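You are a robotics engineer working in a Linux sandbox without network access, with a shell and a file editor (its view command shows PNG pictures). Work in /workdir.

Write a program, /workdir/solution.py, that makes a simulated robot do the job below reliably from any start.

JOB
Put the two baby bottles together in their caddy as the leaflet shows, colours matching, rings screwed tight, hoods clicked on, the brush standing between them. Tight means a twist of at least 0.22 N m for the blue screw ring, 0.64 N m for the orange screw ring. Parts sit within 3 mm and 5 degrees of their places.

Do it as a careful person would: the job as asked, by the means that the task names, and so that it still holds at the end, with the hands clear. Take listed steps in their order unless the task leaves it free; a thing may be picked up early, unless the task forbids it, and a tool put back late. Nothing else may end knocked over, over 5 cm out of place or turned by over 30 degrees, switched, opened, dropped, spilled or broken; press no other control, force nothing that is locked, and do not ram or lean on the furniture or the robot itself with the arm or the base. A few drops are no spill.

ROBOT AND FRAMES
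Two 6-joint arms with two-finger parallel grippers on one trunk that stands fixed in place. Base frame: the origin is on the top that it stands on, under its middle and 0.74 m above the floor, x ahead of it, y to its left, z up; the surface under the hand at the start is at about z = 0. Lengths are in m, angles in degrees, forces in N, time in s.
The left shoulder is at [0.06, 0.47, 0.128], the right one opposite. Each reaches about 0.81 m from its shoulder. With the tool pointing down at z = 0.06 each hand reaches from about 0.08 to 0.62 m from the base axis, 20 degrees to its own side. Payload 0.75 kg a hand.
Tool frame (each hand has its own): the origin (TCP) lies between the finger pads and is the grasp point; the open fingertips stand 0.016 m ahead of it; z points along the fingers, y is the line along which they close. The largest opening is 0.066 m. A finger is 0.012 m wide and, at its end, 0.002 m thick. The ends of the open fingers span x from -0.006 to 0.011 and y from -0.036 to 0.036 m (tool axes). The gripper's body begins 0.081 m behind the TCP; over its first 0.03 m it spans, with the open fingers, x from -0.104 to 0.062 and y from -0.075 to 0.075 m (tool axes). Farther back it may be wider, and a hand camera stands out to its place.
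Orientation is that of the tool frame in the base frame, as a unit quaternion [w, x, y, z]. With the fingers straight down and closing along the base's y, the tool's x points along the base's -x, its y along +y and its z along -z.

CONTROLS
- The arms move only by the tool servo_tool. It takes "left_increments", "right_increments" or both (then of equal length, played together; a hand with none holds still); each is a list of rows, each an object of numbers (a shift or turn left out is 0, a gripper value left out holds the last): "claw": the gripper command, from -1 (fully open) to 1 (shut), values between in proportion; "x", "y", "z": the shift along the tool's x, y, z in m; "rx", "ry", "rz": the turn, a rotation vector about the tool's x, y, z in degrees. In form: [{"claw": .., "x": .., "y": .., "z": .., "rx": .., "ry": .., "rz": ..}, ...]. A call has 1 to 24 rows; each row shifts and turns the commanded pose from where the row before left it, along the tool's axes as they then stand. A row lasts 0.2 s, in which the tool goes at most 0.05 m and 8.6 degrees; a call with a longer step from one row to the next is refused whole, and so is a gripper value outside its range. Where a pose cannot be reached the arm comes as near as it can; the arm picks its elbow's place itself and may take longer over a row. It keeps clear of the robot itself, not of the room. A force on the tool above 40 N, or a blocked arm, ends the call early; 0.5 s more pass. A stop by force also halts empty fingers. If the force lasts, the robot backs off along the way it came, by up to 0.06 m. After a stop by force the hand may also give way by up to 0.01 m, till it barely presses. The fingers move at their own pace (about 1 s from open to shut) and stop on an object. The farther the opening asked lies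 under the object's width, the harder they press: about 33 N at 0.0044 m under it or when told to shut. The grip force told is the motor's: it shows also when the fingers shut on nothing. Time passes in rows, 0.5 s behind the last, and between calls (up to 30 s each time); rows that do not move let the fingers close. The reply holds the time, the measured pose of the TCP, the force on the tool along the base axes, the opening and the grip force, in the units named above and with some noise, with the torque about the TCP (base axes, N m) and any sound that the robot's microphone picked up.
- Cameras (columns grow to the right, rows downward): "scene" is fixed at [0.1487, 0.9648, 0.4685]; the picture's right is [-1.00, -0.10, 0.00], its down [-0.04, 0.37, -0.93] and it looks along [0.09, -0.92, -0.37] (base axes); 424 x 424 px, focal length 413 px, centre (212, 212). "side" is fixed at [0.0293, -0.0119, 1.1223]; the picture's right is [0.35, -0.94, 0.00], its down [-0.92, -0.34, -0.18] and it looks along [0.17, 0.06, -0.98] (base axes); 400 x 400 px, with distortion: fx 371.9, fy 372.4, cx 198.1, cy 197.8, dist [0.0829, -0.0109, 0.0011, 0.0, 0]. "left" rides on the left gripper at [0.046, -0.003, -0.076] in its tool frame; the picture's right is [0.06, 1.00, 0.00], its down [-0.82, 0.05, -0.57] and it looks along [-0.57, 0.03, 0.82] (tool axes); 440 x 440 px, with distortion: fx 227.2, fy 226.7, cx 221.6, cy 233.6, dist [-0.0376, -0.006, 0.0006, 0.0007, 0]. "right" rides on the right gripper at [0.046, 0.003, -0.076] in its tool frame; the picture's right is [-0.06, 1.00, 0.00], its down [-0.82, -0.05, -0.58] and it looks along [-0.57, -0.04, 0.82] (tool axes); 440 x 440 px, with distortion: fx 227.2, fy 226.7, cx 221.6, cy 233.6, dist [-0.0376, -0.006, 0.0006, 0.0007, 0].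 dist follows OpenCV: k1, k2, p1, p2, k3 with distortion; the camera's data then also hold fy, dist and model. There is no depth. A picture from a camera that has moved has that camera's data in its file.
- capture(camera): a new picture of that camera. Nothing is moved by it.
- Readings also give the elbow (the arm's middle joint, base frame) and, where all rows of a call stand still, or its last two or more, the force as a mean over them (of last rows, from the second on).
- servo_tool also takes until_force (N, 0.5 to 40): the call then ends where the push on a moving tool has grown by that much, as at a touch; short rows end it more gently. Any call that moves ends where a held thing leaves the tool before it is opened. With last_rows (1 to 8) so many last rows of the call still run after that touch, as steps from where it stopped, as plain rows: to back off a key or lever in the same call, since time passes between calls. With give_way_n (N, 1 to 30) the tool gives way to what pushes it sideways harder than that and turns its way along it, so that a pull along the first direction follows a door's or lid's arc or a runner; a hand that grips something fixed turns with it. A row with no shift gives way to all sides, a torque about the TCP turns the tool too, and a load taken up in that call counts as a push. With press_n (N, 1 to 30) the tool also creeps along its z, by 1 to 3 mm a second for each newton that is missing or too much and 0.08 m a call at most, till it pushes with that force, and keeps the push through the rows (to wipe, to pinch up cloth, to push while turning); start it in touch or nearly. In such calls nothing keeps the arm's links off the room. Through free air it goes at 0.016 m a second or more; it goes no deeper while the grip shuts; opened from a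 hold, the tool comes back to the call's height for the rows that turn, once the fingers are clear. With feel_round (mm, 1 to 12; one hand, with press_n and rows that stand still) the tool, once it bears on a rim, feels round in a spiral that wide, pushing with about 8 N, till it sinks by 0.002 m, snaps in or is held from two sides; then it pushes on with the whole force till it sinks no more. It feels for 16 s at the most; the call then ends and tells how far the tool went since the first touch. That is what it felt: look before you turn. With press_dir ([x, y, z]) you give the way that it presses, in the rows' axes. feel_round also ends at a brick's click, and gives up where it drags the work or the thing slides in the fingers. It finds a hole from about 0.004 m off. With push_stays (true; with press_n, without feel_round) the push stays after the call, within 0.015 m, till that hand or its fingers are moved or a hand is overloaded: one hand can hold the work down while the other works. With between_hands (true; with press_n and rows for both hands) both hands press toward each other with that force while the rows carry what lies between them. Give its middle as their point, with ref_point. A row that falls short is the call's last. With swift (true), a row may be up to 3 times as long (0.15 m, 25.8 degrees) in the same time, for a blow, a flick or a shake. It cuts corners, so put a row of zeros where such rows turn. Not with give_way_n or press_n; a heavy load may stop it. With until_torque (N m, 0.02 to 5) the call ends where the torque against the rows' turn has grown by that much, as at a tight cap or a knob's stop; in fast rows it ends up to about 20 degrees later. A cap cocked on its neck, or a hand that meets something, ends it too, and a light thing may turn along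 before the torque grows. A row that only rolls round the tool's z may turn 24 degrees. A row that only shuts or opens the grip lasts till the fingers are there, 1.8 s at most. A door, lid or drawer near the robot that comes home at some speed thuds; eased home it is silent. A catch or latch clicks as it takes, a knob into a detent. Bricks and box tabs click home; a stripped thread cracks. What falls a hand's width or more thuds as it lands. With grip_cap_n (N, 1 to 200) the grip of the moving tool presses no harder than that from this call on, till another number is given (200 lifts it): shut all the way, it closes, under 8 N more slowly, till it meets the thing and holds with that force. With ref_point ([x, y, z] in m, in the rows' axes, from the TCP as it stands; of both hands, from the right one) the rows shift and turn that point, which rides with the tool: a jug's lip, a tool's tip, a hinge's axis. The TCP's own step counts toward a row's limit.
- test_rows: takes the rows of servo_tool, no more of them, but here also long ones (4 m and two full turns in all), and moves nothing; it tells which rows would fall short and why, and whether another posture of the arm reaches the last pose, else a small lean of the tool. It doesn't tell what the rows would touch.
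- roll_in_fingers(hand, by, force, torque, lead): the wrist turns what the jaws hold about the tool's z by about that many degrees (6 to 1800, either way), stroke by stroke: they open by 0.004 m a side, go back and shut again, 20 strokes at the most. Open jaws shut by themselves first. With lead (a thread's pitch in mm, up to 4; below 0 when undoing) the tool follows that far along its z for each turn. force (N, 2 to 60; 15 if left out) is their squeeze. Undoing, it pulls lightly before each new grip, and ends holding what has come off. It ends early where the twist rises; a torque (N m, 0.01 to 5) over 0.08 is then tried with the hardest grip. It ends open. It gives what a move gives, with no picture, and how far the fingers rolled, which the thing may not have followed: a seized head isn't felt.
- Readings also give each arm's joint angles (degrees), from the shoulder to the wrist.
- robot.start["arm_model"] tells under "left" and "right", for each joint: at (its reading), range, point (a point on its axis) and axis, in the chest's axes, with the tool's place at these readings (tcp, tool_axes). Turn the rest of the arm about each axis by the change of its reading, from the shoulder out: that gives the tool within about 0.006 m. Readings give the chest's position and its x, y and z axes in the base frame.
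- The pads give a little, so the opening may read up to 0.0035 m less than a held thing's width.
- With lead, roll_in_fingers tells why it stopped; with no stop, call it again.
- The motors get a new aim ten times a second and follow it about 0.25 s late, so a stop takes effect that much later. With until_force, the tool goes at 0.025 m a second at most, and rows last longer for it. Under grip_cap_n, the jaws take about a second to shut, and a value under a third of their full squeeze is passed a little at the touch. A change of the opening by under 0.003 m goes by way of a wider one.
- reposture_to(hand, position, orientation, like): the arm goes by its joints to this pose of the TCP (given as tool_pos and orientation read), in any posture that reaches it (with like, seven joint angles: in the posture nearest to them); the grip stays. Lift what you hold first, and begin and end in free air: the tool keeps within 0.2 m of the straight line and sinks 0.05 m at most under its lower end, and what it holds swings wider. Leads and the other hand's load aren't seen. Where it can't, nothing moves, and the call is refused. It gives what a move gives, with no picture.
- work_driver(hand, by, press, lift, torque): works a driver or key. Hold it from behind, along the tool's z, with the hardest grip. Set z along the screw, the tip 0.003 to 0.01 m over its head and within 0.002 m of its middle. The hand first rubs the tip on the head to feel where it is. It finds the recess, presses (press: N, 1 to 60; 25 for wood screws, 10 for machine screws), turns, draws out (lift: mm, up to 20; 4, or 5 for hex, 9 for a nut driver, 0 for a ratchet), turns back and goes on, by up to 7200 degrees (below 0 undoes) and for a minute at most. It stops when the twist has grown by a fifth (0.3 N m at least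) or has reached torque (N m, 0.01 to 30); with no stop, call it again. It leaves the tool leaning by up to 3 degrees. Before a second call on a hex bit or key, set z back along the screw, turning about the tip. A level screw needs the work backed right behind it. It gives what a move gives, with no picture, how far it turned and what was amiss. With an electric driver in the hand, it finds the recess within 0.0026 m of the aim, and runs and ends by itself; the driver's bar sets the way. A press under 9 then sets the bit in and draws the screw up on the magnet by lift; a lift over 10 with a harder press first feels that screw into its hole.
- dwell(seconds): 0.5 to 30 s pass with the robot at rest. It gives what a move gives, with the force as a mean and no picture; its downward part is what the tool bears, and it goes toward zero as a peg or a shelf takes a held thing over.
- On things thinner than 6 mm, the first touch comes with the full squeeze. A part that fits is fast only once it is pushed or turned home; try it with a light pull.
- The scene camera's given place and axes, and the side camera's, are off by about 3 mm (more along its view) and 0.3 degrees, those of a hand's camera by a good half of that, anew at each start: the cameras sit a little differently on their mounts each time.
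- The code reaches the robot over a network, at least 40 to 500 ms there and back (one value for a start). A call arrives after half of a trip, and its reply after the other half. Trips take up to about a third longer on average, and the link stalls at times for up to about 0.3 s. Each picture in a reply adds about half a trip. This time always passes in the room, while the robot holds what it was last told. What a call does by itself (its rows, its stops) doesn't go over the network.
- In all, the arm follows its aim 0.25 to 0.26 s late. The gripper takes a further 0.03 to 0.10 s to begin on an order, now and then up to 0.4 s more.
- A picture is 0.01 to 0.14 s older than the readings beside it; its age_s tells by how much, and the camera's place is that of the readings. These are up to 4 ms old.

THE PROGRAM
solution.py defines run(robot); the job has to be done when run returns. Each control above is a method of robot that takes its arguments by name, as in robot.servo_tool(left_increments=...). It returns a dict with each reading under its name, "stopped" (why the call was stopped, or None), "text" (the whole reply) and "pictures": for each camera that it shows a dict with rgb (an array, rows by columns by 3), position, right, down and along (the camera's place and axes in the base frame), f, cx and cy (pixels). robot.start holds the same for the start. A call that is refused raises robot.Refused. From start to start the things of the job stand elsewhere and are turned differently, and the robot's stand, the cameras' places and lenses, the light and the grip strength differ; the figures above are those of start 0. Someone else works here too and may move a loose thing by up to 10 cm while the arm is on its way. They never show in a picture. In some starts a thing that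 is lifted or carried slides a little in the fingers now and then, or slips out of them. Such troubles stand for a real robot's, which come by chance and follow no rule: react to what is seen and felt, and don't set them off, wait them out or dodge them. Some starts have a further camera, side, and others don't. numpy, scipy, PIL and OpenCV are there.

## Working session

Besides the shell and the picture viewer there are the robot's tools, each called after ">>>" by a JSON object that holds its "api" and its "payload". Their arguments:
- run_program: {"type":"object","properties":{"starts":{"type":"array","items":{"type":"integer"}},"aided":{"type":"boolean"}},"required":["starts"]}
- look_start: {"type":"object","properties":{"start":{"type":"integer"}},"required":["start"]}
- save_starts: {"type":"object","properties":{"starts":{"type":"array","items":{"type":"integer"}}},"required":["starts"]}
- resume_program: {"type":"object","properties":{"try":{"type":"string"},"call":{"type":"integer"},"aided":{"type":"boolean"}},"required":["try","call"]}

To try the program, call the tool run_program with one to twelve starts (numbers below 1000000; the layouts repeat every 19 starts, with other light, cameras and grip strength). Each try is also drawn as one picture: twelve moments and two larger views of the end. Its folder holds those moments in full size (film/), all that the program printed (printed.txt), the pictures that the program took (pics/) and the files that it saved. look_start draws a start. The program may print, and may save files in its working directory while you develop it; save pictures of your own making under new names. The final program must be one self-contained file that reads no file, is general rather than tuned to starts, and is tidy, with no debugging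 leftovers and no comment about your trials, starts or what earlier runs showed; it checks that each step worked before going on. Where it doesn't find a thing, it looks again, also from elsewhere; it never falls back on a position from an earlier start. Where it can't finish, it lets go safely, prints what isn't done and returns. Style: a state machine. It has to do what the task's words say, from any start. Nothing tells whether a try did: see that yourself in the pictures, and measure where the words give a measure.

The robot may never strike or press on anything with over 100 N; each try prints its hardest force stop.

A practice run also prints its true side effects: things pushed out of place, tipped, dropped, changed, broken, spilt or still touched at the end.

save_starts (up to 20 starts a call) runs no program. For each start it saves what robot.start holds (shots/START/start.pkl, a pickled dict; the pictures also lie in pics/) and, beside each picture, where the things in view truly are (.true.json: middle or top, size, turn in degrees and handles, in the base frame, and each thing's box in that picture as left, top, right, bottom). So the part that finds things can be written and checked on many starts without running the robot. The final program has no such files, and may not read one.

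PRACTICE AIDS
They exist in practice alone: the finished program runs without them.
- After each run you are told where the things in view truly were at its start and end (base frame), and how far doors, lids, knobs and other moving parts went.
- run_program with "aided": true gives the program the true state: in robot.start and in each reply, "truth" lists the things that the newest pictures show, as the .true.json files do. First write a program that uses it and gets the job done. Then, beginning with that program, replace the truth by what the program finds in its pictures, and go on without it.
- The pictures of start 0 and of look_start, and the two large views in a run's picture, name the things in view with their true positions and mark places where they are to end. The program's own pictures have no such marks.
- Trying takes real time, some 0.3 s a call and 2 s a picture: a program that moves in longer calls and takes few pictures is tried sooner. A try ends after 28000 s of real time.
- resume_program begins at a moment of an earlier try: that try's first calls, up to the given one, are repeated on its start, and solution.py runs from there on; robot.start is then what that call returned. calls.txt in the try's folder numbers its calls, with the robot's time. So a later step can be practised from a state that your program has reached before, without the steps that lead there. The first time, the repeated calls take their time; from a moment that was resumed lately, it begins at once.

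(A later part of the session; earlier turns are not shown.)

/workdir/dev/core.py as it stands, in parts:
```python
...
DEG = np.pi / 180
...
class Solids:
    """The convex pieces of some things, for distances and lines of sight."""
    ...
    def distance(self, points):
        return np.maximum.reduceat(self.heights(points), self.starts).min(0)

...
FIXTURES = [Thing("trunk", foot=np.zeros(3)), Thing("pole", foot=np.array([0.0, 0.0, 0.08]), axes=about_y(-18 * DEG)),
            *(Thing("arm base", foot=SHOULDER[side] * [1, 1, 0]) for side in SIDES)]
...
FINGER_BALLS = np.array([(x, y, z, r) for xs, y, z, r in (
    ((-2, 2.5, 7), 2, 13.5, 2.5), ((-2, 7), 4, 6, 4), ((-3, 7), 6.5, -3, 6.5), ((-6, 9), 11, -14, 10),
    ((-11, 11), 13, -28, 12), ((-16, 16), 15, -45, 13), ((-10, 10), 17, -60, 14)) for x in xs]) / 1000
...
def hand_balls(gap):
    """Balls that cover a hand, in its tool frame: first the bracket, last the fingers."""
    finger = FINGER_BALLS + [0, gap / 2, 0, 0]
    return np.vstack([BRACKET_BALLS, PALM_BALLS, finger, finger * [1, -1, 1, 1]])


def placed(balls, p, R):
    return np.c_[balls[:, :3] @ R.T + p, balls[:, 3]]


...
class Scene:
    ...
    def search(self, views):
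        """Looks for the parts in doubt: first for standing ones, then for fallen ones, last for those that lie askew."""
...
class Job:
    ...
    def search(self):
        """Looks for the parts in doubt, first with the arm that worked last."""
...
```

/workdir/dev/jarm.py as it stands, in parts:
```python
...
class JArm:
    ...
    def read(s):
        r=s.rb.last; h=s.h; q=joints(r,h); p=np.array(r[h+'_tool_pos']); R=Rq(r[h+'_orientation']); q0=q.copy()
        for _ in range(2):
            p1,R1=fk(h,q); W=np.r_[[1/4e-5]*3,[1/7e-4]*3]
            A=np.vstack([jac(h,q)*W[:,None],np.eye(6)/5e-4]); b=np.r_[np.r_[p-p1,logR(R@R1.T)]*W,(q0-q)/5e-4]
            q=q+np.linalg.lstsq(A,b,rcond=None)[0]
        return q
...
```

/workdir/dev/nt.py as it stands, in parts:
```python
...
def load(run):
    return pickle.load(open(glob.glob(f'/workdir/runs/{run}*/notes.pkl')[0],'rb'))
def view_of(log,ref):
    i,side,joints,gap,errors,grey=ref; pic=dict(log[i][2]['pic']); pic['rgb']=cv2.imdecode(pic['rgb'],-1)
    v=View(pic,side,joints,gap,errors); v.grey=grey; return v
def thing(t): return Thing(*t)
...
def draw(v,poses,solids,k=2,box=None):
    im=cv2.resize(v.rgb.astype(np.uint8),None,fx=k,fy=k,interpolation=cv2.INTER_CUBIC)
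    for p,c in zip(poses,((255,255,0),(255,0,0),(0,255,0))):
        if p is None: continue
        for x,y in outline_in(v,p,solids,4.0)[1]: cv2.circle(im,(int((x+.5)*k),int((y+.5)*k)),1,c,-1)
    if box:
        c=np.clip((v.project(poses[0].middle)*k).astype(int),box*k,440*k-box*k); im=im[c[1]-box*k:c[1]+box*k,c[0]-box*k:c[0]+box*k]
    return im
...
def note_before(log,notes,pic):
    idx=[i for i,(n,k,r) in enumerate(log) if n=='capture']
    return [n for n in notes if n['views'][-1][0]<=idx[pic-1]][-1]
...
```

View /workdir/v/a.png

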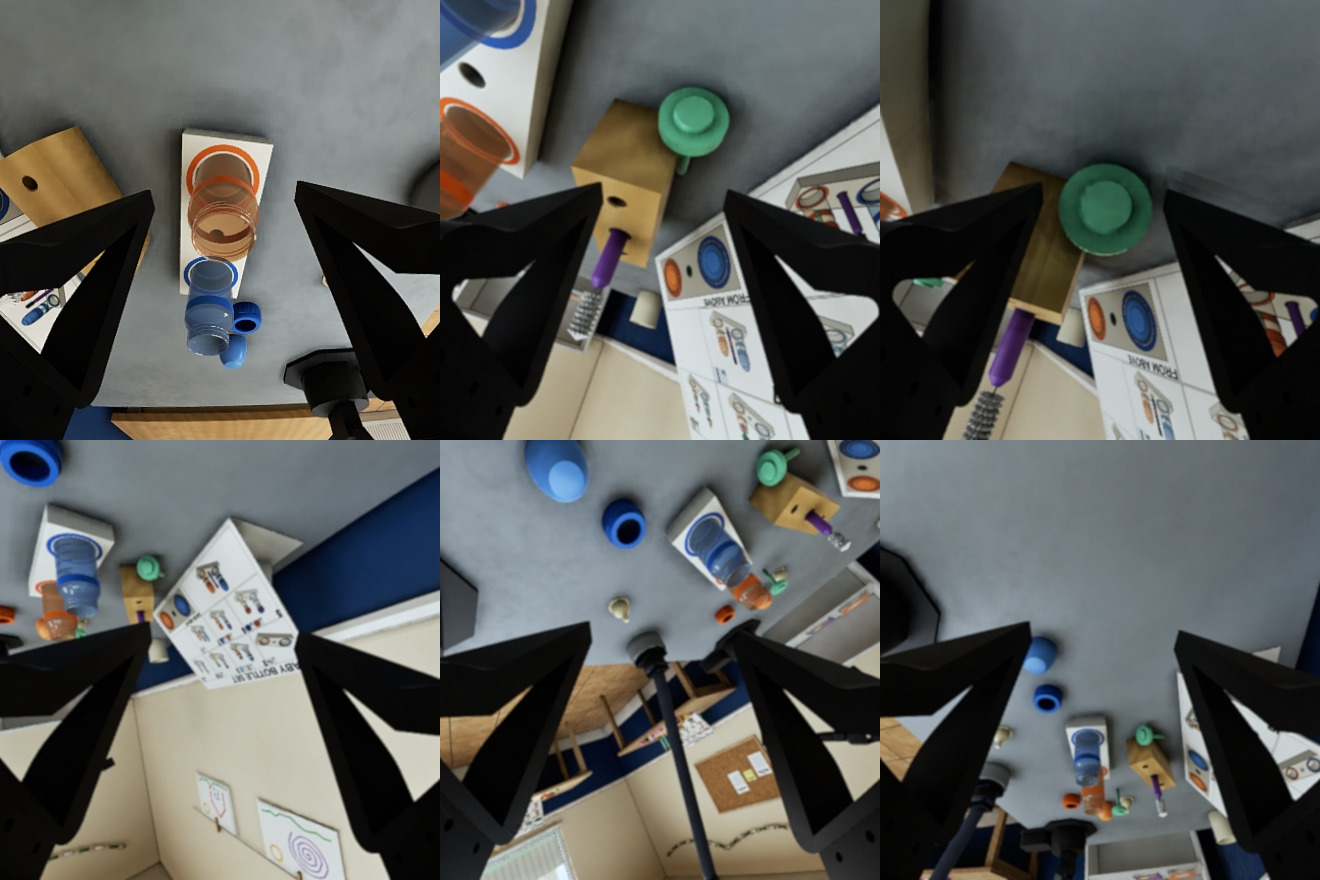

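```bash
cd /workdir; head -60 runs/033_start31/out.txt | cut -c1-260; cat dev/debug.py | head -120
```

```text
survey  [call 0 pic 0 t=0 real 0] None
  gauge [-2.5, 3.8, 0.0]
choose  [call 38 pic 16 t=69 real 170] 
  plan blue bottle left tilt 0 cost 0.4 seat [423.9, 150.7, 59.3]
approach  [call 38 pic 16 t=69 real 172] ('bottle', 'blue')
    confirm pic 17 sup 0.74 shift [-0.2, 0.5, -0.1] err [-0.8, 1.4, 0.2] tilt 0.1/0
grasp  [call 42 pic 17 t=95 real 188] ('bottle', 'blue')
    confirm pic 18 sup 0.66 shift [0.2, -0.1, 0.1] err [-0.5, 1.3, 0.3] tilt 0.2/0
    gap 0.0404 foot in tool [2.3, -0.0, 119.3]
carry  [call 47 pic 18 t=104 real 196] ('bottle', 'blue')
put_down  [call 49 pic 18 t=108 real 201] ('bottle', 'blue')
    held pic 19 sup 0.56 shift [-0.1, -0.6, -0.4] swing -0.4 gap 0.0404 err [-0.6, 0.2, 0.9] tilt 0.4/0
    caddy 138/139 [0.1, 0.1] 0.02
    held pic 20 sup 0.44 shift [-0.0, -0.0, 0.2] swing 0.1 gap 0.0404 err [-0.6, 0.4, 0.6] tilt 0.1/0
    caddy 92/95 [-0.0, -0.1] -0.06
    lowered [-0.4, 0.7, -29.0] left 0.4 foot off [-0.4, 0.5, 0.4] F [ 0.7 -0.8  9. ]
check_seat  [call 59 pic 20 t=121 real 222] ('bottle', 'blue')
    caddy 310/347 [0.0, -0.1] -0.01
    in_seat pic 22 sup 0.50 shift [-1.0, 1.6, -0.1] err [-0.6, 0.5, -0.1] tilt 1.5/0
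    seated off [-0.5, 1.1, 0.0] err [-0.2, 0.0, 0.0] tilt 0.0/0
choose  [call 64 pic 22 t=128 real 230] 
  plan orange bottle right tilt 0 cost 0.3 seat [408.3, -175.8, 59.2]
approach  [call 64 pic 22 t=128 real 230] ('bottle', 'orange')
    confirm pic 23 sup 0.80 shift [-0.4, -0.3, 0.7] err [2.5, 0.2, 0.9] tilt 0.2/0
grasp  [call 68 pic 23 t=137 real 238] ('bottle', 'orange')
    confirm pic 24 sup 0.71 shift [0.4, -0.1, -0.1] err [2.9, 0.1, 0.7] tilt 0.0/0
    gap 0.0413 foot in tool [1.7, 0.0, 118.9]
carry  [call 72 pic 24 t=144 real 244] ('bottle', 'orange')
put_down  [call 74 pic 24 t=148 real 250] ('bottle', 'orange')
    held pic 25 sup 0.65 shift [-0.1, 0.5, -1.1] swing -0.5 gap 0.0413 err [0.6, -1.4, 1.6] tilt 0.7/1
    caddy 74/77 [0.4, -0.3] -0.02
    held pic 26 sup 0.51 shift [-0.0, 0.3, -0.1] swing -0.8 gap 0.0413 err [1.1, -1.4, 1.5] tilt 0.6/1
    caddy 73/91 [-0.5, -0.2] 0.11
    lowered [0.5, 0.5, -29.0] left 1.9 foot off [1.6, 1.2, 1.9] F [-0.2  0.5 10.2]
check_seat  [call 86 pic 26 t=164 real 272] ('bottle', 'orange')
    caddy 260/295 [0.3, 0.2] 0.01
    in_seat pic 28 sup 0.55 shift [-0.7, -0.6, 0.5] err [0.5, -1.7, 0.5] tilt 1.2/0
    seated off [-0.3, -0.2, 0.0] err [0.8, -1.4, 0.0] tilt 0.0/0
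choose  [call 91 pic 28 t=172 real 280] 
  plan green tube left tilt -45 cost 1.3 seat [438.2, 56.4, 13.8]
approach  [call 91 pic 28 t=172 real 280] ('tube', 'blue')
    confirm pic 29 sup 0.68 shift [0.9, 1.1, 1.6] err [0.6, 1.8, 1.4] tilt 74.5/75
grasp  [call 95 pic 29 t=181 real 288] ('tube', 'blue')
    confirm pic 30 sup 0.81 shift [0.1, -0.0, -0.7] err [0.8, 1.8, 0.7] tilt 74.5/75
  TROUBLE the fingers did not close on the green tube
recover  [call 100 pic 30 t=189 real 295] ('tube', 'blue')
choose  [call 102 pic 30 t=192 real 297] 
search  [call 102 pic 30 t=192 real 297] ('tube', 'blue')
    caddy 1083/1370 [-0.4, 0.4] 0.01
    caddy 2351/2782 [-0.0, -0.1] -0.01
  TROUBLE not found: green tube
recover  [call 136 pic 46 t=269 real 437] ('tube', 'blue')
choose  [call 136 pic 46 t=269 real 437] 
search  [call 136 pic 46 t=269 real 437] ('tube', 'blue')
    caddy 1093/1401 [0.0, 0.2] -0.04
    caddy 2324/2742 [0.1, -0.3] 0.04
  TROUBLE not found: green tube
recover  [call 170 pic 62 t=380 real 567] ('tube', 'blue')
choose  [call 170 pic 62 t=380 real 567] 
search  [call 170 pic 62 t=380 real 567] ('tube', 'blue')


# ===== development appendix =====
import pickle, sys, time, traceback, copy
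class _Log:
    def __init__(s, robot):
        s._r = robot; s.start = robot.start; s.Refused = robot.Refused; s.log = []; s.n = 0; s.pics = 0; s.truth = {}; s.last_truth = []; s.spent = [0, 0]; s.known = []
    def __getattr__(s, n):
        f = getattr(s._r, n)
        def g(**k):
            t0 = time.time(); r = f(**k); s.n += 1; s.spent[n == 'capture'] += time.time() - t0
            slim = {a: b for a, b in r.items() if a != 'pictures'}
            if n == 'capture':
                s.pics += 1
                pic = dict(r['pictures'][k['camera']]); pic['rgb'] = cv2.imencode('.png', pic['rgb'])[1]; slim['pic'] = pic
                s.last_truth = r.get('truth', [])
            s.log.append((n, k, slim))
            if r.get('stopped'): _say('   STOP', s.n, r['stopped'][:110])
            for l in r['text'].splitlines():
                if l.startswith('heard') or 'out of reach' in l: _say('   ', s.n, l[:150])
            return r
        return g
_CAP = 3000; _TROUBLES = 7; _out = None; _notes = []; _J = None
def _say(*a): print(*a, file=_out, flush=True)
def _mm(v): return np.round(np.asarray(v) * 1000, 1).tolist()
_NAME = {'bottle': 'feeding', 'tube': 'tube', 'teat': 'bottle teat', 'ring': 'ring', 'hood': 'hood', 'brush': 'brush', 'caddy': 'caddy'}
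def _true(part):
    c = [t for t in _J.crew.link.robot.last_truth if _NAME[part.kind] in t['name'] and 'stand' not in t['name'] and (part.colour not in WELL_OFFSET or part.colour in t['name'])]
    return min(c, key=lambda t: norm(np.array(t['centre']) - part.middle)) if c else None
def _cmp(part):
    t = _true(part); tilt = angle_between(part.axis, UP) / DEG
    if t is None: return 'tilt %.1f' % tilt
    g = _J.gauge; c = g[1] @ (np.array(t['centre']) - g[0]) + g[2]
    return 'err %s tilt %.1f/%s' % (_mm(part.middle - c), tilt, t['tilt'])
def _note(kind, views, **k):
    _notes.append(dict(kind=kind, views=[v.ref for v in views], truth=_J.crew.link.robot.last_truth, gauge=_J.gauge, things=copy.deepcopy([(t.kind, t.colour, t.foot, t.axes) for t in _J.scene.things()]), **k))
def _pose(t): return (t.kind, t.colour, t.foot.copy(), t.axes.copy())
def _patch():
    look = Crew.look
    def look2(s, arm):
        v = look(s, arm); v.ref = (len(s.link.robot.log) - 1, arm.side, v.joints, arm.gap, arm.errors.copy(), v.grey); return v
    Crew.look = look2
    hf = held_fit
    def hf2(part, view, solids):
        pose, sup = hf(part, view, solids); R = view.tool[1]
        _say('    held pic', _J.crew.link.robot.pics, 'sup %.2f' % sup, 'shift', _mm(R.T @ (pose.middle - part.middle)), 'swing %.1f' % (turn_of(pose.axes @ part.axes.T) @ R[:, 1] / DEG), 'gap', view.ref[3], _cmp(pose))
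        _note('held', [view], part=_pose(part), fit=_pose(pose)); return pose, sup
    globals()['held_fit'] = hf2
    bf = best_fit
    def bf2(guesses, views, solids, reach=0.024):
        pose, sup = bf(guesses, views, solids, reach); who = sys._getframe(1).f_code.co_name
        if reach < 0.02 and len(guesses) == 1:
            part = guesses[0][0]
            _say('    %s pic' % who, _J.crew.link.robot.pics, 'sup %.2f' % sup, *(('shift', _mm(pose.middle - part.middle), _cmp(pose)) if pose else ()))
            _note(who, views, part=_pose(part), fit=pose and _pose(pose))
        return pose, sup
    globals()['best_fit'] = bf2
    tc = tracked_caddy
    def tc2(caddy, views, solids):
        c, f, n = tc(caddy, views, solids)
        _say('    caddy %d/%d' % (f, n), _mm(c.foot - caddy.foot)[:2], '%.2f' % (turn_of(c.axes @ caddy.axes.T)[2] / DEG)); return c, f, n
    globals()['tracked_caddy'] = tc2
    def state(name):
        f = getattr(Job, name)
        def g(s):
            rb = s.crew.link.robot; _say('%s  [call %d pic %d t=%.0f real %.0f]' % (name, rb.n, rb.pics, s.crew.link.state['time'], time.time() - s.t0), s.slot if name not in ('choose',) else '')
            if time.time() - s.t0 > _CAP or s.troubles > _TROUBLES: raise RuntimeError('development cap')
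            try: r = f(s)
            except Trouble as t: _say('  TROUBLE', t); raise
            finally:
                if name == 'survey' and s.scene.caddy is not None:
                    T = [t for n, k, r_ in rb.log for t in r_.get('truth', []) if 'caddy' in t['name']]
                    if T: s.gauge = (np.array(T[-1]['centre']) * [1, 1, 0], np.eye(3), s.scene.caddy.foot.copy()); _say('  gauge', _mm(s.gauge[2] - s.gauge[0]))
            if name == 'choose' and r == s.approach: _say('  plan', s.part, s.station.side, 'tilt %.0f cost %.1f' % (s.station.grip.tilt / DEG, s.station.cost), 'seat' if s.to_seat else 'RELAY', _mm(s.part.middle))
            if name == 'check_seat': _say('    seated off', _mm(s.part.foot - s.scene.seat(s.slot, s.part).foot), _cmp(s.part))
            if name == 'grasp': _say('    gap', s.arm.gap, 'foot in tool', _mm(s.station.grip.held.foot))
            return r
        g.__name__ = name; setattr(Job, name, g)
    for n in _STATES: state(n)
    sl = Arm.slide
    def sl2(s, p, R=None, step=0.02, **o):
        p0 = s.pose[0]; r = sl(s, p, R, step, **o)
        if step == 0.005: _say('    lowered', _mm(s.pose[0] - p0), 'left', _mm(s.pose[0][2] - p[2] - .004), 'foot off', _mm(_J.station.grip.part_at(*s.pose).foot - _J.target.foot), 'F', np.round(s.force, 1))
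        return r
    Arm.slide = sl2
    tw = Arm.twist
    def tw2(s):
        o = s.link.arms[OTHER[s.side]]; _say('      twist', s.side, tw.fget(s), tw.fget(o), 'F', np.round(s.force, 1), np.round(o.force, 1), 'q5 %.0f' % (s.q[5] / DEG), 'tool', _mm(s.pose[0]), _mm(o.pose[0])); return tw.fget(s)
    Arm.twist = property(tw2)
_STATES = [n for n in 'begin survey search choose approach grasp carry put_down check_rest check_seat centre run_down tighten click inspect finish recover let_go'.split() if hasattr(Job, n)]
def run(robot):
    global _out, _J
    _out = open('out.txt', 'w'); rb = _Log(robot); _patch(); _J = Job(rb); _J.t0 = time.time(); _J.gauge = (np.zeros(3), np.eye(3), np.zeros(3))
    if '_hook' in globals(): _hook(_J)
    try: _J.run()
    except Exception: traceback.print_exc(file=_out); traceback.print_exc()
    finally:
        _say('END calls', rb.n, 'pics', rb.pics, 'real %.0f' % (time.time() - _J.t0), 'cpu %.0f' % time.process_time(), 'moves/pics', np.round(rb.spent)); pickle.dump((rb.log, _notes), open('notes.pkl', 'wb'))
```

```bash
cd /workdir; cat src/c_shapes.py | sed -n 1,220p
```

```text
# -------------------------------------------------------------------------------------- shapes


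class Lathe:
    """A round shape from its profile: (radius, height) in mm, from the foot upward.

    Each of the pieces names the first and last profile point of a convex part of the solid;
    lying names the two that it rests on when it has fallen; its colour ends at the coloured height.
    """

    def __init__(self, profile, pieces, lying=None, coloured=np.inf):
        self.profile = np.array(profile, float) / 1000
        self.height, self.radius = self.profile[-1, 1], self.profile[:, 0].max()
        self.lying, self.coloured = lying, coloured / 1000
        self.pieces = [self.bounding_planes(self.profile[a:b + 1]) for a, b in pieces]
        closed = np.vstack([[0, self.profile[0, 1]], self.profile, [0, self.profile[-1, 1]]])
        steps = np.diff(closed, axis=0)
        self.slopes = np.arctan2(-steps[:, 0], steps[:, 1])

    @staticmethod
    def bounding_planes(profile):
        slopes = {0.0} | {round(float(np.arctan2(a[0] - b[0], b[1] - a[1])), 1)
                          for a, b in zip(profile, profile[1:]) if b[1] - a[1] > 0.004}
        planes = [[0, 0, 1, profile[:, 1].max()], [0, 0, -1, -profile[:, 1].min()]]
        for slope in slopes:
            c, s = np.cos(slope), np.sin(slope)
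            planes += [[c * np.cos(a), c * np.sin(a), s, (profile @ [c, s]).max()] for a in np.arange(12) * np.pi / 6]
        return np.array(planes)

    @functools.lru_cache(None)
    def marks(self, spacing):
        """Points spread along the flanks (radius, height, slope) and around the rims."""
        flanks, rims = [], []
        for a, b, slope in zip(self.profile, self.profile[1:], self.slopes[1:]):
            count = int(round(norm(b - a) / spacing)) * (np.cos(slope) > 1e-3)
            flanks += [(*(a + (b - a) * (i + 0.5) / count), slope) for i in range(count)]
        for (r, h), below, above in zip(self.profile, self.slopes, self.slopes[1:]):
            count = int(2 * np.pi * r / spacing) * (above > below)
            rims += [(r, h, (i + 0.5) * 2 * np.pi / count, below, above) for i in range(count)]
        return np.reshape(flanks, (-1, 3)).T, np.reshape(rims, (-1, 5)).T

    def outline(self, eye, spacing):
        """Points and normals where rays from the eye graze the shape, all in its own frame."""
        distance, bearing = max(np.hypot(eye[0], eye[1]), 1e-6), np.arctan2(eye[1], eye[0])
        (r, h, slope), rims = self.marks(1.25 ** round(np.log(spacing) / np.log(1.25)))
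        c = (r + np.tan(slope) * (h - eye[2])) / distance
        flank = np.array([r, h, np.arccos(np.clip(c, -1, 1)), slope])[:, np.abs(c) < 1]
        r, h, around, below, above = rims
        slope = np.arctan((distance * np.cos(around) - r) / (h - eye[2] + 1e-9))
        rim = np.array([r, h, around, slope])[:, (slope > below) & (slope < above)]
        r, h, around, slope = np.hstack([flank, flank * [[1], [1], [-1], [1]], rim])
        c, s = np.cos(around + bearing), np.sin(around + bearing)
        points, normals = np.array([r * c, r * s, h]).T, np.array([np.cos(slope) * c, np.cos(slope) * s, np.sin(slope)]).T
        outermost = ~self.pierced(eye, points + 0.0008 * normals) & (h < self.coloured)
        return points[outermost], normals[outermost]

    def pierced(self, eye, points):
        """Which of the rays from the eye through the points meet the shape."""
        rays = points - eye
        crossings = eye[:2] + ((self.profile[:, 1] - eye[2]) / (rays[:, 2:] + 1e-9))[..., None] * rays[:, None, :2]
        nearest = eye - rays * (rays[:, :2] @ eye[:2] / (norm(rays[:, :2]) ** 2 + 1e-12))[:, None]
        return (norm(crossings) < self.profile[:, 0]).any(1) | (norm(nearest[:, :2]) < self.radius_at(nearest[:, 2]))

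    def radius_at(self, height):
        return np.interp(height, self.profile[:, 1] + 1e-9 * np.arange(len(self.profile)), self.profile[:, 0], 0, 0)

    def lowest(self, axis):
        """How far the shape reaches below its foot when its axis points this way."""
        return float((self.profile @ [norm(axis[:2]), -axis[2]]).max())

    def balls(self):
        """Balls that roughly fill the shape, as rows of x, y, z, radius."""
        balls = []
        for h in np.linspace(0.004, self.height - 0.004, int(self.height / 0.014) + 2):
            r = max(self.radius_at(h - 0.004), self.radius_at(h + 0.004), 0.006)
            balls += [[0, 0, h, r]] if r < 0.01 else [[*((r - 0.007) * flat(a))[:2], h, 0.007] for a in np.arange(8) * np.pi / 4]
        return np.array(balls)


class Block:
    """A convex prism: a section in y and z (mm, anticlockwise), drawn out along x."""

    def __init__(self, length, section):
        section, half = np.array(section, float) / 1000, length / 2000
        self.height, self.radius = section[:, 1].max(), half
        steps = unit(np.roll(section, -1, 0) - section)
        sides = np.c_[np.zeros(len(section)), steps[:, 1], -steps[:, 0]]
        ends = np.array([[1.0, 0, 0], [-1.0, 0, 0]])
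        self.pieces = [np.c_[np.vstack([sides, ends]), np.r_[np.sum(sides[:, 1:] * section, 1), half, half]]]
        self.edges = []
        for i, (a, b) in enumerate(zip(section, np.roll(section, -1, 0))):
            self.edges.append((np.r_[-half, a], np.r_[half, a], sides[i - 1], sides[i]))
            self.edges += [(np.r_[end[0] * half, a], np.r_[end[0] * half, b], sides[i], end) for end in ends]

    def outline(self, eye, spacing):
        points, normals = [], []
        for a, b, one, other in self.edges:
            if (one @ (eye - a)) * (other @ (eye - a)) < 0:
                count = max(2, int(norm(b - a) / spacing / 2))
                normal = unit(cross(b - a, eye - a))
                points.append(a + np.outer((np.arange(count) + 0.5) / count, b - a))
                normals.append(np.tile(normal * np.sign(normal @ (one + other)), (count, 1)))
        return np.vstack(points), np.vstack(normals)


SHAPES = {
    "bottle": Lathe([(24.6, 0), (27.1, 4), (27.1, 93), (21.6, 102), (21.6, 118)], [(0, 3), (3, 4)], lying=(1, 2)),
    "tube": Lathe([(3.8, 0), (3.8, 56), (17, 56), (17, 62), (21, 62), (21, 71), (11.5, 71), (11.5, 75)],
                  [(0, 1), (2, 3), (4, 5), (6, 7)], lying=(0, 4)),
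    "teat": Lathe([(21, 0), (21, 3), (16.8, 3), (16.8, 15), (14.8, 21.5), (6.5, 28), (5.5, 32), (6.3, 38), (4, 44)],
                  [(0, 1), (2, 5), (5, 8)], lying=(1, 7)),
    "ring": Lathe([(27.7, 0), (27.7, 19.5), (25.3, 19.5), (25.3, 28)], [(0, 1), (2, 3)], lying=(0, 1)),
    "hood": Lathe([(28, 0), (28, 18), (23.7, 37), (14.2, 50)], [(0, 3)], lying=(1, 2)),
    "brush": Lathe([(7.6, 0), (7.6, 109), (2, 115), (9, 116), (9, 152)], [(0, 2), (3, 4)], lying=(0, 3), coloured=115),
    "print": Lathe([(30, 0), (30, 0.5)], [(0, 1)]),
    "caddy": Block(220, [(-42, 0), (42, 0), (42, 30), (-42, 30)]),
    "stand": Block(150, [(-28, 0), (28, 0), (28, 70), (-28, 70)]),
    "leaflet": Block(420, [(-96, 0), (96, 0), (62, 265)]),
    "trunk": Lathe([(50, 0), (50, 40), (36, 60), (36, 120)], [(0, 2), (2, 3)]),
    "pole": Lathe([(26, 0), (26, 700)], [(0, 1)]),
    "arm base": Lathe([(105, 0), (105, 22), (68, 22), (68, 190)], [(0, 1), (2, 3)]),
    "keep out": Lathe([(126, 0), (114, 100), (80, 100), (80, 190)], [(0, 1), (2, 3)]),
}


class Thing:
    """Something on the table, with the place of its foot and its axes once it is found."""

    def __init__(self, kind, colour=None, foot=None, axes=None):
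        self.kind, self.colour, self.shape = kind, colour, SHAPES[kind]
        self.foot, self.axes = foot, np.eye(3) if axes is None else axes

    def __str__(self):
        return f"{self.colour} {self.kind}"

    @property
    def axis(self):
        return self.axes[:, 2]

    @property
    def middle(self):
        return self.foot + self.axis * self.shape.height / 2

    def centre_at(self, height):
        return self.foot + self.axis * (height - self.foot[2]) / self.axis[2]

    def at(self, foot, axes=None):
        return Thing(self.kind, self.colour, foot, self.axes if axes is None else axes)

    def move_to(self, pose):
        self.foot, self.axes = pose.foot, pose.axes


class Solids:
    """The convex pieces of some things, for distances and lines of sight."""

    def __init__(self, things):
        pieces = [(piece[:, :3] @ t.axes.T, piece[:, 3], t.foot) for t in things for piece in t.shape.pieces]
        self.normals = np.vstack([normals for normals, _, _ in pieces]).astype(np.float32)
        self.offsets = np.concatenate([offsets + normals @ foot for normals, offsets, foot in pieces]).astype(np.float32)
        self.starts = np.cumsum([0] + [len(offsets) for _, offsets, _ in pieces[:-1]])

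    def heights(self, points):
        return self.normals @ points.T.astype(np.float32) - self.offsets[:, None]

    def distance(self, points):
        return np.maximum.reduceat(self.heights(points), self.starts).min(0)

    def hide(self, eye, points, margin=0.0):
        """Which of the points cannot be seen from the eye."""
        near, far = self.heights(eye[None]) - margin, self.heights(points) - margin
        crossing = near / np.where(np.abs(near - far) < 1e-9, 1e-9, near - far)
        entry = np.where(near > 0, np.where(far > 0, 2.0, crossing), 0.0)
        leave = np.where((near <= 0) & (far > 0), crossing, 1.0)
        return (np.maximum.reduceat(entry, self.starts) < np.minimum.reduceat(leave, self.starts)).any(0)


FIXTURES = [Thing("trunk", foot=np.zeros(3)), Thing("pole", foot=np.array([0.0, 0.0, 0.08]), axes=about_y(-18 * DEG)),
            *(Thing("arm base", foot=SHOULDER[side] * [1, 1, 0]) for side in SIDES)]
KEEP_OUT = [Thing("keep out", foot=SHOULDER[side] * [1, 1, 0]) for side in SIDES]

FINGER_BALLS = np.array([(x, y, z, r) for xs, y, z, r in (
    ((-2, 2.5, 7), 2, 13.5, 2.5), ((-2, 7), 4, 6, 4), ((-3, 7), 6.5, -3, 6.5), ((-6, 9), 11, -14, 10),
    ((-11, 11), 13, -28, 12), ((-16, 16), 15, -45, 13), ((-10, 10), 17, -60, 14)) for x in xs]) / 1000
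BRACKET_BALLS = np.array([(-58, 0, -120, 22)] + [(x, y, z, 20) for x, z in ((-82, -114), (-102, -108)) for y in (-10, 10)]) / 1000
PALM_BALLS = np.array([(x, y, -83, 18) for x in (-9, 6) for y in range(-63, 64, 21)] + [
    (-14, 0, -112, 36), (49, 0, -79, 14), (30, 0, -82, 10), (0, 0, -145, 30), (0, 0, -175, 32), (0, 0, -200, 36)]) / 1000
LINK_RADII = np.r_[0.045, 0.045, np.linspace(0.05, 0.032, 8)]
LINKS = len(LINK_RADII)
BRACKET = slice(LINKS, LINKS + len(BRACKET_BALLS))
FINGERS = slice(BRACKET.stop + len(PALM_BALLS), BRACKET.stop + len(PALM_BALLS) + 2 * len(FINGER_BALLS))


def hand_balls(gap):
    """Balls that cover a hand, in its tool frame: first the bracket, last the fingers."""
    finger = FINGER_BALLS + [0, gap / 2, 0, 0]
    return np.vstack([BRACKET_BALLS, PALM_BALLS, finger, finger * [1, -1, 1, 1]])


def placed(balls, p, R):
    return np.c_[balls[:, :3] @ R.T + p, balls[:, 3]]


def gap_between(part, solids):
    balls = placed(part.shape.balls, part.foot, part.axes)
    return (solids.distance(balls[:, :3]) - balls[:, 3]).min()


def arm_balls(chain, q, hand):
    """Balls that cover an arm in the base frame: first its long links, then those of the hand."""
    elbow, wrist, p, R, _ = chain.links(q)
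    centres = np.vstack([elbow + np.outer([0.4, 0.2], chain.shoulder - elbow), elbow + np.outer(np.linspace(0, 0.88, 8), wrist - elbow)])
    return np.vstack([np.c_[centres, LINK_RADII], placed(hand, p, R)])


def ball_gaps(a, b):
    return norm(a[..., :, None, :3] - b[..., None, :, :3]) - a[..., :, None, 3] - b[..., None, :, 3]
```

```bash
cd /workdir; cat src/d_space.py
```

```text
# ------------------------------------------------------------------------------------ planning

TRANSIT_MARGIN = 0.03
JOINT_LEVER = np.array([0.55, 0.55, 0.45, 0.22, 0.22, 0.12])


def mirrored(side, q):
    """A posture given for the left arm, for the arm of this side."""
    return q if side == "left" else q * [-1, 1, 1, -1, 1, -1]


def travel(a, b):
    """Roughly how far the hand sweeps between two postures."""
    return float(norm((b - a) * JOINT_LEVER))


def raised(q, by):
    """The posture leaned back at the shoulder, with the hand turned as little as may be."""
    higher = np.clip(q + np.array([0, -1, 0.35, 0, 0.65, 0]) * by, JOINT_LOW + 0.03, JOINT_HIGH - 0.03)
    if outreach(higher) < min(0.1, outreach(q) - 0.001):
        return raised(q, by / 2)
    higher[4] = max(higher[4], STRAIGHT_WRIST) if q[4] > 0 else min(higher[4], -STRAIGHT_WRIST)
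    return higher


class Space:
    """The room that one arm has among the things, the fixtures, the table and the other arm."""

    def __init__(self, chain, hand, things, other):
        self.chain, self.hand, self.other = chain, hand, other
        self.solids = Solids(FIXTURES[:2] + KEEP_OUT + things)

    def gaps(self, postures, table=False):
        """For each posture and each ball of the arm, the distance to the nearest obstacle."""
        balls = np.array([arm_balls(self.chain, q, self.hand) for q in postures])
        gaps = self.solids.distance(balls[..., :3].reshape(-1, 3)).reshape(balls.shape[:2])
        gaps = (np.minimum(gaps, balls[..., 2]) if table else gaps) - balls[..., 3]
        centre = balls[..., :3].mean((0, 1))
        reach = norm(balls[..., :3] - centre).max() + 0.2
        near = self.other[norm(self.other[:, :3] - centre) < reach]
        if len(near):
            gaps = np.minimum(gaps, ball_gaps(balls, near).min(-1) - 0.005)
        gaps[:, BRACKET] = np.minimum(gaps[:, BRACKET], ball_gaps(balls[:, BRACKET], balls[:, :LINKS]).min(-1) + TRANSIT_MARGIN)
        return gaps

    def shortfall(self, corners):
        """How far a way falls short of the margin, which grows with the distance from its ends."""
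        path, distances = [corners[0]], [0.0]
        for a, b in zip(corners, corners[1:]):
            count = int(travel(a, b) / 0.025) + 1
            path += [a + (b - a) * (i + 1) / count for i in range(count)]
            distances += [distances[-1] + travel(a, b) * (i + 1) / count for i in range(count)]
        if min(map(outreach, path)) < 0.05:
            return np.inf
        gaps, distances = self.gaps(path, table=True).min(1), np.array(distances)
        wanted = np.minimum(gaps[0] + 0.15 * distances, gaps[-1] + 0.15 * (distances[-1] - distances))
        if gaps.min() < min(0.01, gaps[0] - 0.002, gaps[-1] - 0.002):
            return np.inf
        return (np.minimum(wanted - 0.002, TRANSIT_MARGIN) - gaps).max()

    def lifted(self, q, height):
        """The posture with the tool so much higher, or as it is where the arm cannot do that."""
        p, R = self.chain.pose(q)
        higher = self.chain.posture(p + height * UP, R, q[4] < 0)
        return higher if within_limits(higher) and np.abs(higher - q).max() < 50 * DEG else q

    def route(self, start, goal):
        """The corners of a free way from one posture to another, or None."""
        lifts = np.array([8, 18, 32]) * DEG
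        options = [[]] + [[raised(start + (goal - start) * t, by)] for t in (0, 0.5, 1) for by in lifts]
        options += [[raised(start, a), raised(goal, b)] for a in lifts for b in lifts]
        lifted = [[self.lifted(end, height) for height in (0.05, 0.1)] for end in (start, goal)]
        options += [list(vias) for vias in itertools.product([raised(start, lifts[1])] + lifted[0], [raised(goal, lifts[1])] + lifted[1])]
        for by in lifts[1:]:
            a, b = raised(start, by), raised(goal, by)
            high = raised(np.r_[(a[0] + b[0]) / 2, np.array([-20, 85]) * DEG, (a[3:] + b[3:]) / 2], 0)
            options += [[a, high, b], [a, np.r_[a[:5], b[5]], b], [a, np.r_[b[:5], a[5]], b],
                        [a, np.r_[a[0], high[1:3], a[3:]], np.r_[b[0], high[1:3], b[3:]], b]]
        ways = sorted(([start, *vias, goal] for vias in options), key=lambda w: sum(map(travel, w, w[1:])))
        best, least = None, np.inf
        for way in ways:
            shortfall = self.shortfall(way)
            if shortfall <= 0:
                return way[1:]
            if shortfall < least:
                best, least = way[1:], shortfall
        return (least > 0.008 and self.detour(start, goal)) or best

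    def detour(self, start, goal):
        """The corners of a way found by growing two random trees of postures till they meet, or None."""
        ends, random = np.array([start, goal]), np.random.default_rng(0)
        room = self.gaps(ends, table=True).min(1) - 0.002

        def advance(a, b):
            for q in np.linspace(a, b, int(travel(a, b) / 0.025) + 2)[1:]:
                wanted = min(np.min(room + 0.08 * norm((q - ends) * JOINT_LEVER)), 0.02)
                if outreach(q) < 0.05 or self.gaps([q], table=True).min() < wanted:
                    break
                a = q
            return a
        trees = [[start]], [[goal]]
        for i in range(500):
            aim = np.clip(ends[i % 2] + random.normal(0, 0.2, 6) / JOINT_LEVER, JOINT_LOW + 0.1, JOINT_HIGH - 0.1)
            halves = []
            for tree in trees[::-1 if i % 2 else 1]:
                branch = min(tree, key=lambda way: travel(way[-1], aim))
                aim = advance(branch[-1], aim)
                if within_limits(aim) and travel(aim, branch[-1]) > 0:
                    tree.append(branch + [aim])
                    halves.append(tree[-1])
            if len(halves) == 2 and travel(halves[0][-1], aim) < 1e-9:
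                rest, corners = (halves[0] + halves[1][-2::-1])[::-1 if i % 2 else 1], []
                while len(rest) > 1:
                    rest = rest[next((k for k in range(len(rest) - 1, 1, -1) if travel(advance(rest[0], rest[k]), rest[k]) < 1e-9), 1):]
                    corners.append(rest[0])
                return corners
        return None
```

```bash
cd /workdir/dev; export OMP_NUM_THREADS=1 OPENBLAS_NUM_THREADS=1; cat > t54.py <<'E'
from nt import *
log,notes=load('033_start31')
caps=[r for n,k,r in log if n=='capture']
for i in (28,29,30,31,33):
    print(i,[(t['name'][-12:],t['centre'],t.get('turn'),t['tilt']) for t in caps[i-1]['truth'] if 'stand' in t['name'] or 'tube' in t['name']])
n=note_before(log,notes,30)
T=[thing(t) for t in n['things']]
stand=T[1]; print(stand.foot*1000, np.arctan2(stand.axes[1,0],stand.axes[0,0])/DEG, n['gauge'][2]-n['gauge'][0])
tube=thing(n['fit']); print(tube.foot*1000,tube.axis)
v=view_of(log,n['views'][0]); p,R=v.tool; print(p*1000,R)
for gap in (.056,.049,.042,.03):
    b=placed(hand_balls(gap)[-2*len(FINGER_BALLS):],p,R)
    print(gap,((Solids([stand]).distance(b[:,:3])-b[:,3])*1000).min())
print('tube in tool',R.T@(tube.foot+tube.axis*.0665-p)*1000)
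im=draw(v,[tube,stand],Solids(FIXTURES),2)
cv2.imwrite('/workdir/v/a.png',im[...,::-1])
E
python3 t54.py
```

```text
28 [('en vent tube', [0.309, -0.204, 0.038], None, 0), ('en vent tube', [0.441, 0.052, 0.014], None, 75), ('drip stand', [0.427, -0.017, 0.035], None, 0)]
29 [('en vent tube', [0.309, -0.204, 0.038], None, 0), ('en vent tube', [0.441, 0.052, 0.014], None, 75), ('drip stand', [0.427, -0.017, 0.035], None, 0)]
30 [('en vent tube', [0.309, -0.204, 0.038], None, 0), ('en vent tube', [0.441, 0.052, 0.014], None, 75), ('drip stand', [0.427, -0.017, 0.035], None, 0)]
31 [('en vent tube', [0.309, -0.204, 0.038], None, 0), ('en vent tube', [0.445, 0.043, 0.014], None, 75)]
33 [('en vent tube', [0.309, -0.204, 0.038], None, 0), ('en vent tube', [0.445, 0.043, 0.014], None, 75)]
[425.53 -12.86   0.  ] 106.63521894317327 [-0.  0.  0.]
[451.    23.38   4.74] [-0.31  0.91  0.27]
[428.69  94.29  33.32] [[-0.45  0.89 -0.  ]
 [ 0.76  0.38 -0.53]
 [-0.47 -0.24 -0.85]]
0.056 12.575676143169403
0.049 12.943317592144012
0.042 13.31094041466713
0.03 13.94117757678032
tube in tool [-3.38 -0.02 14.66]
```

View /workdir/v/a.png

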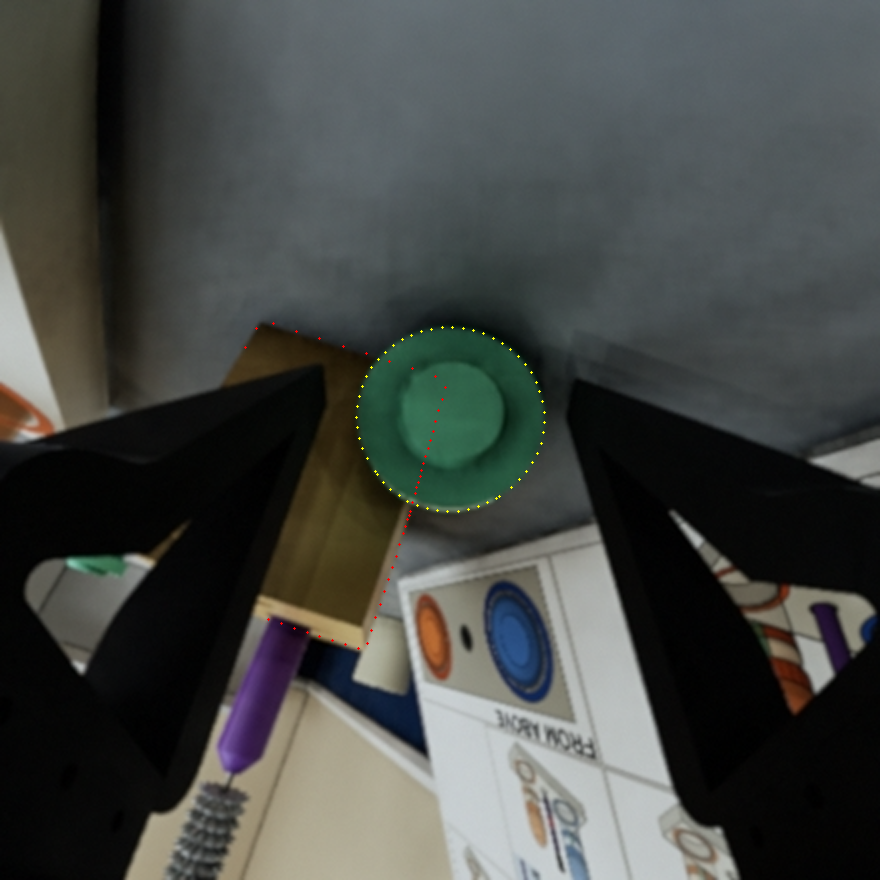

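```bash
cd /workdir; cat > dev/t55.py <<'E'
import glob,re,collections
S=collections.defaultdict(list)
for f in sorted(glob.glob('/workdir/runs/0[23]*_start*/out.txt')):
    L=open(f).read().splitlines()
    for i,l in enumerate(L):
        m=re.match(r'  plan (\w+) (\w+) (\w+) tilt (-?\d+) cost (\S+) (\w+) \[(.*)\]',l)
        if m:
            j=i+1; res='?'; tilt=None
            while j<len(L) and not L[j].startswith('choose'):
                if 'confirm pic' in L[j] and tilt is None:
                    t=re.search(r'tilt (\S+?)(/|$)',L[j]); tilt=t and float(t.group(1))
                if 'TROUBLE' in L[j]: res=L[j][10:].replace(m.group(1)+' '+m.group(2),'X'); break
                j+=1
            else: res='ok'
            S[m.group(2),abs(int(m.group(4))),'lying' if tilt and tilt>50 else 'up'].append((res,f.split('/')[3]))
import sys
for k in sorted(S):
    if k[0] in sys.argv[1:]:
        c=collections.Counter(r for r,_ in S[k]); print(k,len(S[k]),c['ok'],[(r[:28],n[:3]+n[9:]) for r,n in S[k] if r!='ok' and n[:3] not in('031','028','029')][:9])
E
python3 dev/t55.py tube brush | cut -c1-420
```

```text
('brush', 0, 'up') 16 8 [('the X is not where it was', '0271'), ('the X is not where it was', '0271'), ('the X is not where it was', '0271'), ('the X is not between the fin', '03337')]
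('brush', 10, 'up') 12 8 [('the X is not where it was', '0271'), ('the X does not go down to it', '03357')]
('brush', 60, 'up') 4 3 []
('brush', 75, 'lying') 2 0 []
('brush', 75, 'up') 1 1 []
('brush', 90, 'lying') 1 0 []
('brush', 120, 'lying') 2 2 []
('tube', 0, 'up') 42 34 [('the X is not between the fin', '0270'), ('the X is not between the fin', '0270'), ('the X is not where it was', '03331')]
('tube', 10, 'up') 14 11 [('right arm: stopped in row 6 ', '03016')]
('tube', 20, 'up') 9 5 [('the X is not between the fin', '0272')]
('tube', 30, 'up') 5 5 []
('tube', 45, 'lying') 7 6 [('the fingers did not close on', '03331')]
('tube', 45, 'up') 2 2 []
('tube', 60, 'lying') 6 5 [('the X is not between the fin', '03326')]
('tube', 75, 'lying') 7 5 [('the X does not go down to it', '03325'), ('the X does not sit in its pl', '03331')]
('tube', 90, 'lying') 1 1 []
('tube', 105, 'lying') 5 5 []
('tube', 120, 'lying') 1 1 []
('tube', 165, 'lying') 2 1 []
```

```bash
cd /workdir; grep -n "TROUBLE\|plan " runs/033_start25/out.txt | cut -c1-150 | head -30; awk '/plan green tube .* tilt -?75/{f=1} f{print; n++} n>60{exit}' runs/033_start25/out.txt | cut -c1-170
```

```text
4:  plan blue bottle left tilt 0 cost 0.4 seat [355.6, 146.9, 59.2]
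22:  plan orange bottle right tilt 0 cost 0.3 seat [237.7, -182.3, 58.8]
41:  plan green tube left tilt 120 cost 3.7 RELAY [399.4, 6.5, 37.4]
55:  plan green tube left tilt 75 cost 1.2 seat [248.4, 315.5, 14.6]
81:  TROUBLE the green tube does not go down to its place
103:  TROUBLE the green tube does not go down to its place
124:  TROUBLE the green tube does not go down to its place
134:  plan green tube left tilt 60 cost 1.3 seat [247.3, 316.3, 14.7]
152:  plan green tube right tilt 0 cost 0.4 seat [289.8, -82.8, 50.9]
171:  plan cream teat left tilt -10 cost 1.8 seat [87.8, 26.7, 23.0]
189:  plan cream teat right tilt 0 cost 0.4 seat [342.1, -209.6, 22.0]
208:  plan blue ring left tilt -10 cost 0.8 seat [111.2, 293.2, 14.0]
237:  plan orange ring right tilt 0 cost 0.7 seat [169.7, -312.1, 14.1]
270:  plan blue hood left tilt 0 cost 0.4 seat [375.2, 241.9, 24.8]
291:  plan orange hood right tilt 0 cost 0.4 seat [308.0, -304.3, 24.5]
312:  plan purple brush right tilt 0 cost 1.3 seat [291.0, 0.4, 81.8]
  plan green tube left tilt 75 cost 1.2 seat [248.4, 315.5, 14.6]
approach  [call 121 pic 34 t=276 real 395] ('tube', 'blue')
    confirm pic 35 sup 0.55 shift [0.3, -0.1, -0.4] err [0.5, -0.7, 0.2] tilt 74.6/75
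grasp  [call 124 pic 35 t=281 real 399] ('tube', 'blue')
    confirm pic 36 sup 0.44 shift [0.4, 1.5, -2.0] err [0.9, 0.8, -1.8] tilt 74.4/75
    gap 0.0407 foot in tool [72.2, 0.0, 28.7]
carry  [call 129 pic 36 t=291 real 407] ('tube', 'blue')
put_down  [call 132 pic 36 t=300 real 418] ('tube', 'blue')
    held pic 37 sup 0.48 shift [-0.4, 0.2, 1.8] swing -0.6 gap 0.0407 err [-0.8, -3.4, 1.3] tilt 0.3/1
    caddy 0/0 [0.0, 0.0] 0.00
    held pic 38 sup 0.58 shift [-0.8, -0.3, 0.7] swing 0.8 gap 0.0407 err [-1.3, -3.6, 1.2] tilt 1.0/1
    caddy 28/37 [-0.2, 0.2] -0.10
   STOP 137 stopped in row 6 (left hand): the force on the tool changed by as much as was asked; the commanded pose now li
    lowered [1.4, -2.4, -5.4] left 6.5 foot off [1.8, -4.7, 6.5] F [ 0.3  2.5 10.8]
    held pic 39 sup 0.54 shift [0.1, 0.0, -0.8] swing 2.6 gap 0.0407 err [-2.0, -3.9, 1.1] tilt 2.6/2
    caddy 24/34 [-0.2, -0.4] -0.03
   STOP 147 stopped in row 5 (left hand): the force on the tool changed by as much as was asked; the commanded pose now li
    lowered [1.3, -1.9, -6.3] left 6.9 foot off [-0.3, -4.2, 7.3] F [-0.2  0.2  1.5]
    held pic 40 sup 0.58 shift [-0.4, 0.1, 0.6] swing 1.3 gap 0.0407 err [-1.9, -5.7, 2.2] tilt 1.4/1
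    caddy 15/23 [-0.6, -0.8] 0.12
   STOP 155 stopped in row 6 (left hand): the force on the tool changed by as much as was asked; the commanded pose now li
    lowered [0.8, -2.2, -5.0] left 7.2 foot off [0.5, -4.3, 7.4] F [-0.3  3.1 12. ]
    held pic 41 sup 0.54 shift [-0.3, -0.1, 0.3] swing 0.3 gap 0.0407 err [-2.8, -5.4, 2.0] tilt 0.4/0
    caddy 15/20 [0.0, -0.7] -0.22
   STOP 160 stopped in row 5 (left hand): the force on the tool changed by as much as was asked; the commanded pose now li
    lowered [1.2, -2.1, -4.3] left 7.7 foot off [0.8, -3.8, 8.0] F [0.1 0.7 2.7]
  TROUBLE the green tube does not go down to its place
recover  [call 161 pic 41 t=346 real 474] ('tube', 'blue')
carry  [call 161 pic 41 t=346 real 474] ('tube', 'blue')
put_down  [call 164 pic 41 t=352 real 481] ('tube', 'blue')
    held pic 42 sup 0.37 shift [0.7, 0.2, -1.3] swing -0.4 gap 0.0407 err [-3.4, -3.1, 2.0] tilt 1.4/1
    caddy 0/0 [0.0, 0.0] 0.00
    held pic 43 sup 0.55 shift [0.3, -0.2, -0.2] swing 0.2 gap 0.0407 err [-3.3, -2.3, 2.1] tilt 0.4/1
    caddy 5/5 [0.3, 0.6] 0.08
   STOP 173 stopped in row 6 (left hand): the force on the tool changed by as much as was asked; the commanded pose now li
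    lowered [0.3, -0.9, -5.2] left 7.4 foot off [-0.3, -3.1, 7.9] F [ 0.8  2.6 12.1]
    held pic 44 sup 0.57 shift [-0.3, 0.0, 0.2] swing 0.1 gap 0.0407 err [-4.3, -3.0, 2.0] tilt 0.2/0
    caddy 4/4 [-0.0, 0.0] 0.04
   STOP 178 stopped in row 6 (left hand): the force on the tool changed by as much as was asked; the commanded pose now li
    lowered [0.5, -1.5, -5.2] left 7.3 foot off [-0.3, -2.4, 7.5] F [ 0.9  4.  12.5]
    held pic 45 sup 0.57 shift [0.2, -0.2, 0.1] swing 0.0 gap 0.0407 err [-3.3, -2.4, 2.2] tilt 0.2/0
    caddy 2/2 [0.0, -0.0] -0.00
   STOP 186 stopped in row 6 (left hand): the force on the tool changed by as much as was asked; the commanded pose now li
    lowered [-0.1, -0.3, -6.2] left 7.2 foot off [-0.3, -2.0, 7.3] F [-0.   3.2 11.6]
    held pic 46 sup 0.56 shift [0.0, 0.0, -0.1] swing -0.1 gap 0.0407 err [-3.8, -2.4, 2.1] tilt 0.1/0
    caddy 1/1 [0.4, -0.0] 0.07
   STOP 191 stopped in row 6 (left hand): the force on the tool changed by as much as was asked; the commanded pose now li
    lowered [-0.1, -0.3, -6.6] left 6.8 foot off [-1.2, -1.7, 6.9] F [ 0.3  2.5 12.9]
  TROUBLE the green tube does not go down to its place
recover  [call 192 pic 46 t=396 real 532] ('tube', 'blue')
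carry  [call 192 pic 46 t=396 real 532] ('tube', 'blue')
put_down  [call 196 pic 46 t=411 real 548] ('tube', 'blue')
    held pic 47 sup 0.45 shift [0.5, 0.3, -2.1] swing 1.3 gap 0.0407 err [3.4, -0.4, 1.6] tilt 1.9/0
    caddy 0/0 [0.0, 0.0] 0.00
    held pic 48 sup 0.42 shift [-0.2, -0.4, 1.3] swing -0.1 gap 0.0407 err [4.8, -1.1, 1.7] tilt 0.1/1
    caddy 0/0 [0.0, 0.0] 0.00
   STOP 202 stopped in row 5 (left hand): the force on the tool changed by as much as was asked; the commanded pose now li
    lowered [0.0, -1.4, -4.7] left 7.2 foot off [1.2, -2.1, 7.4] F [-0.1  1.  -0.9]
    held pic 49 sup 0.42 shift [-0.4, -0.2, -0.1] swing -0.2 gap 0.0407 err [4.2, -1.7, 2.4] tilt 0.3/1
    caddy 0/0 [0.0, 0.0] 0.00
   STOP 208 stopped in row 6 (left hand): the force on the tool changed by as much as was asked; the commanded pose now li
```

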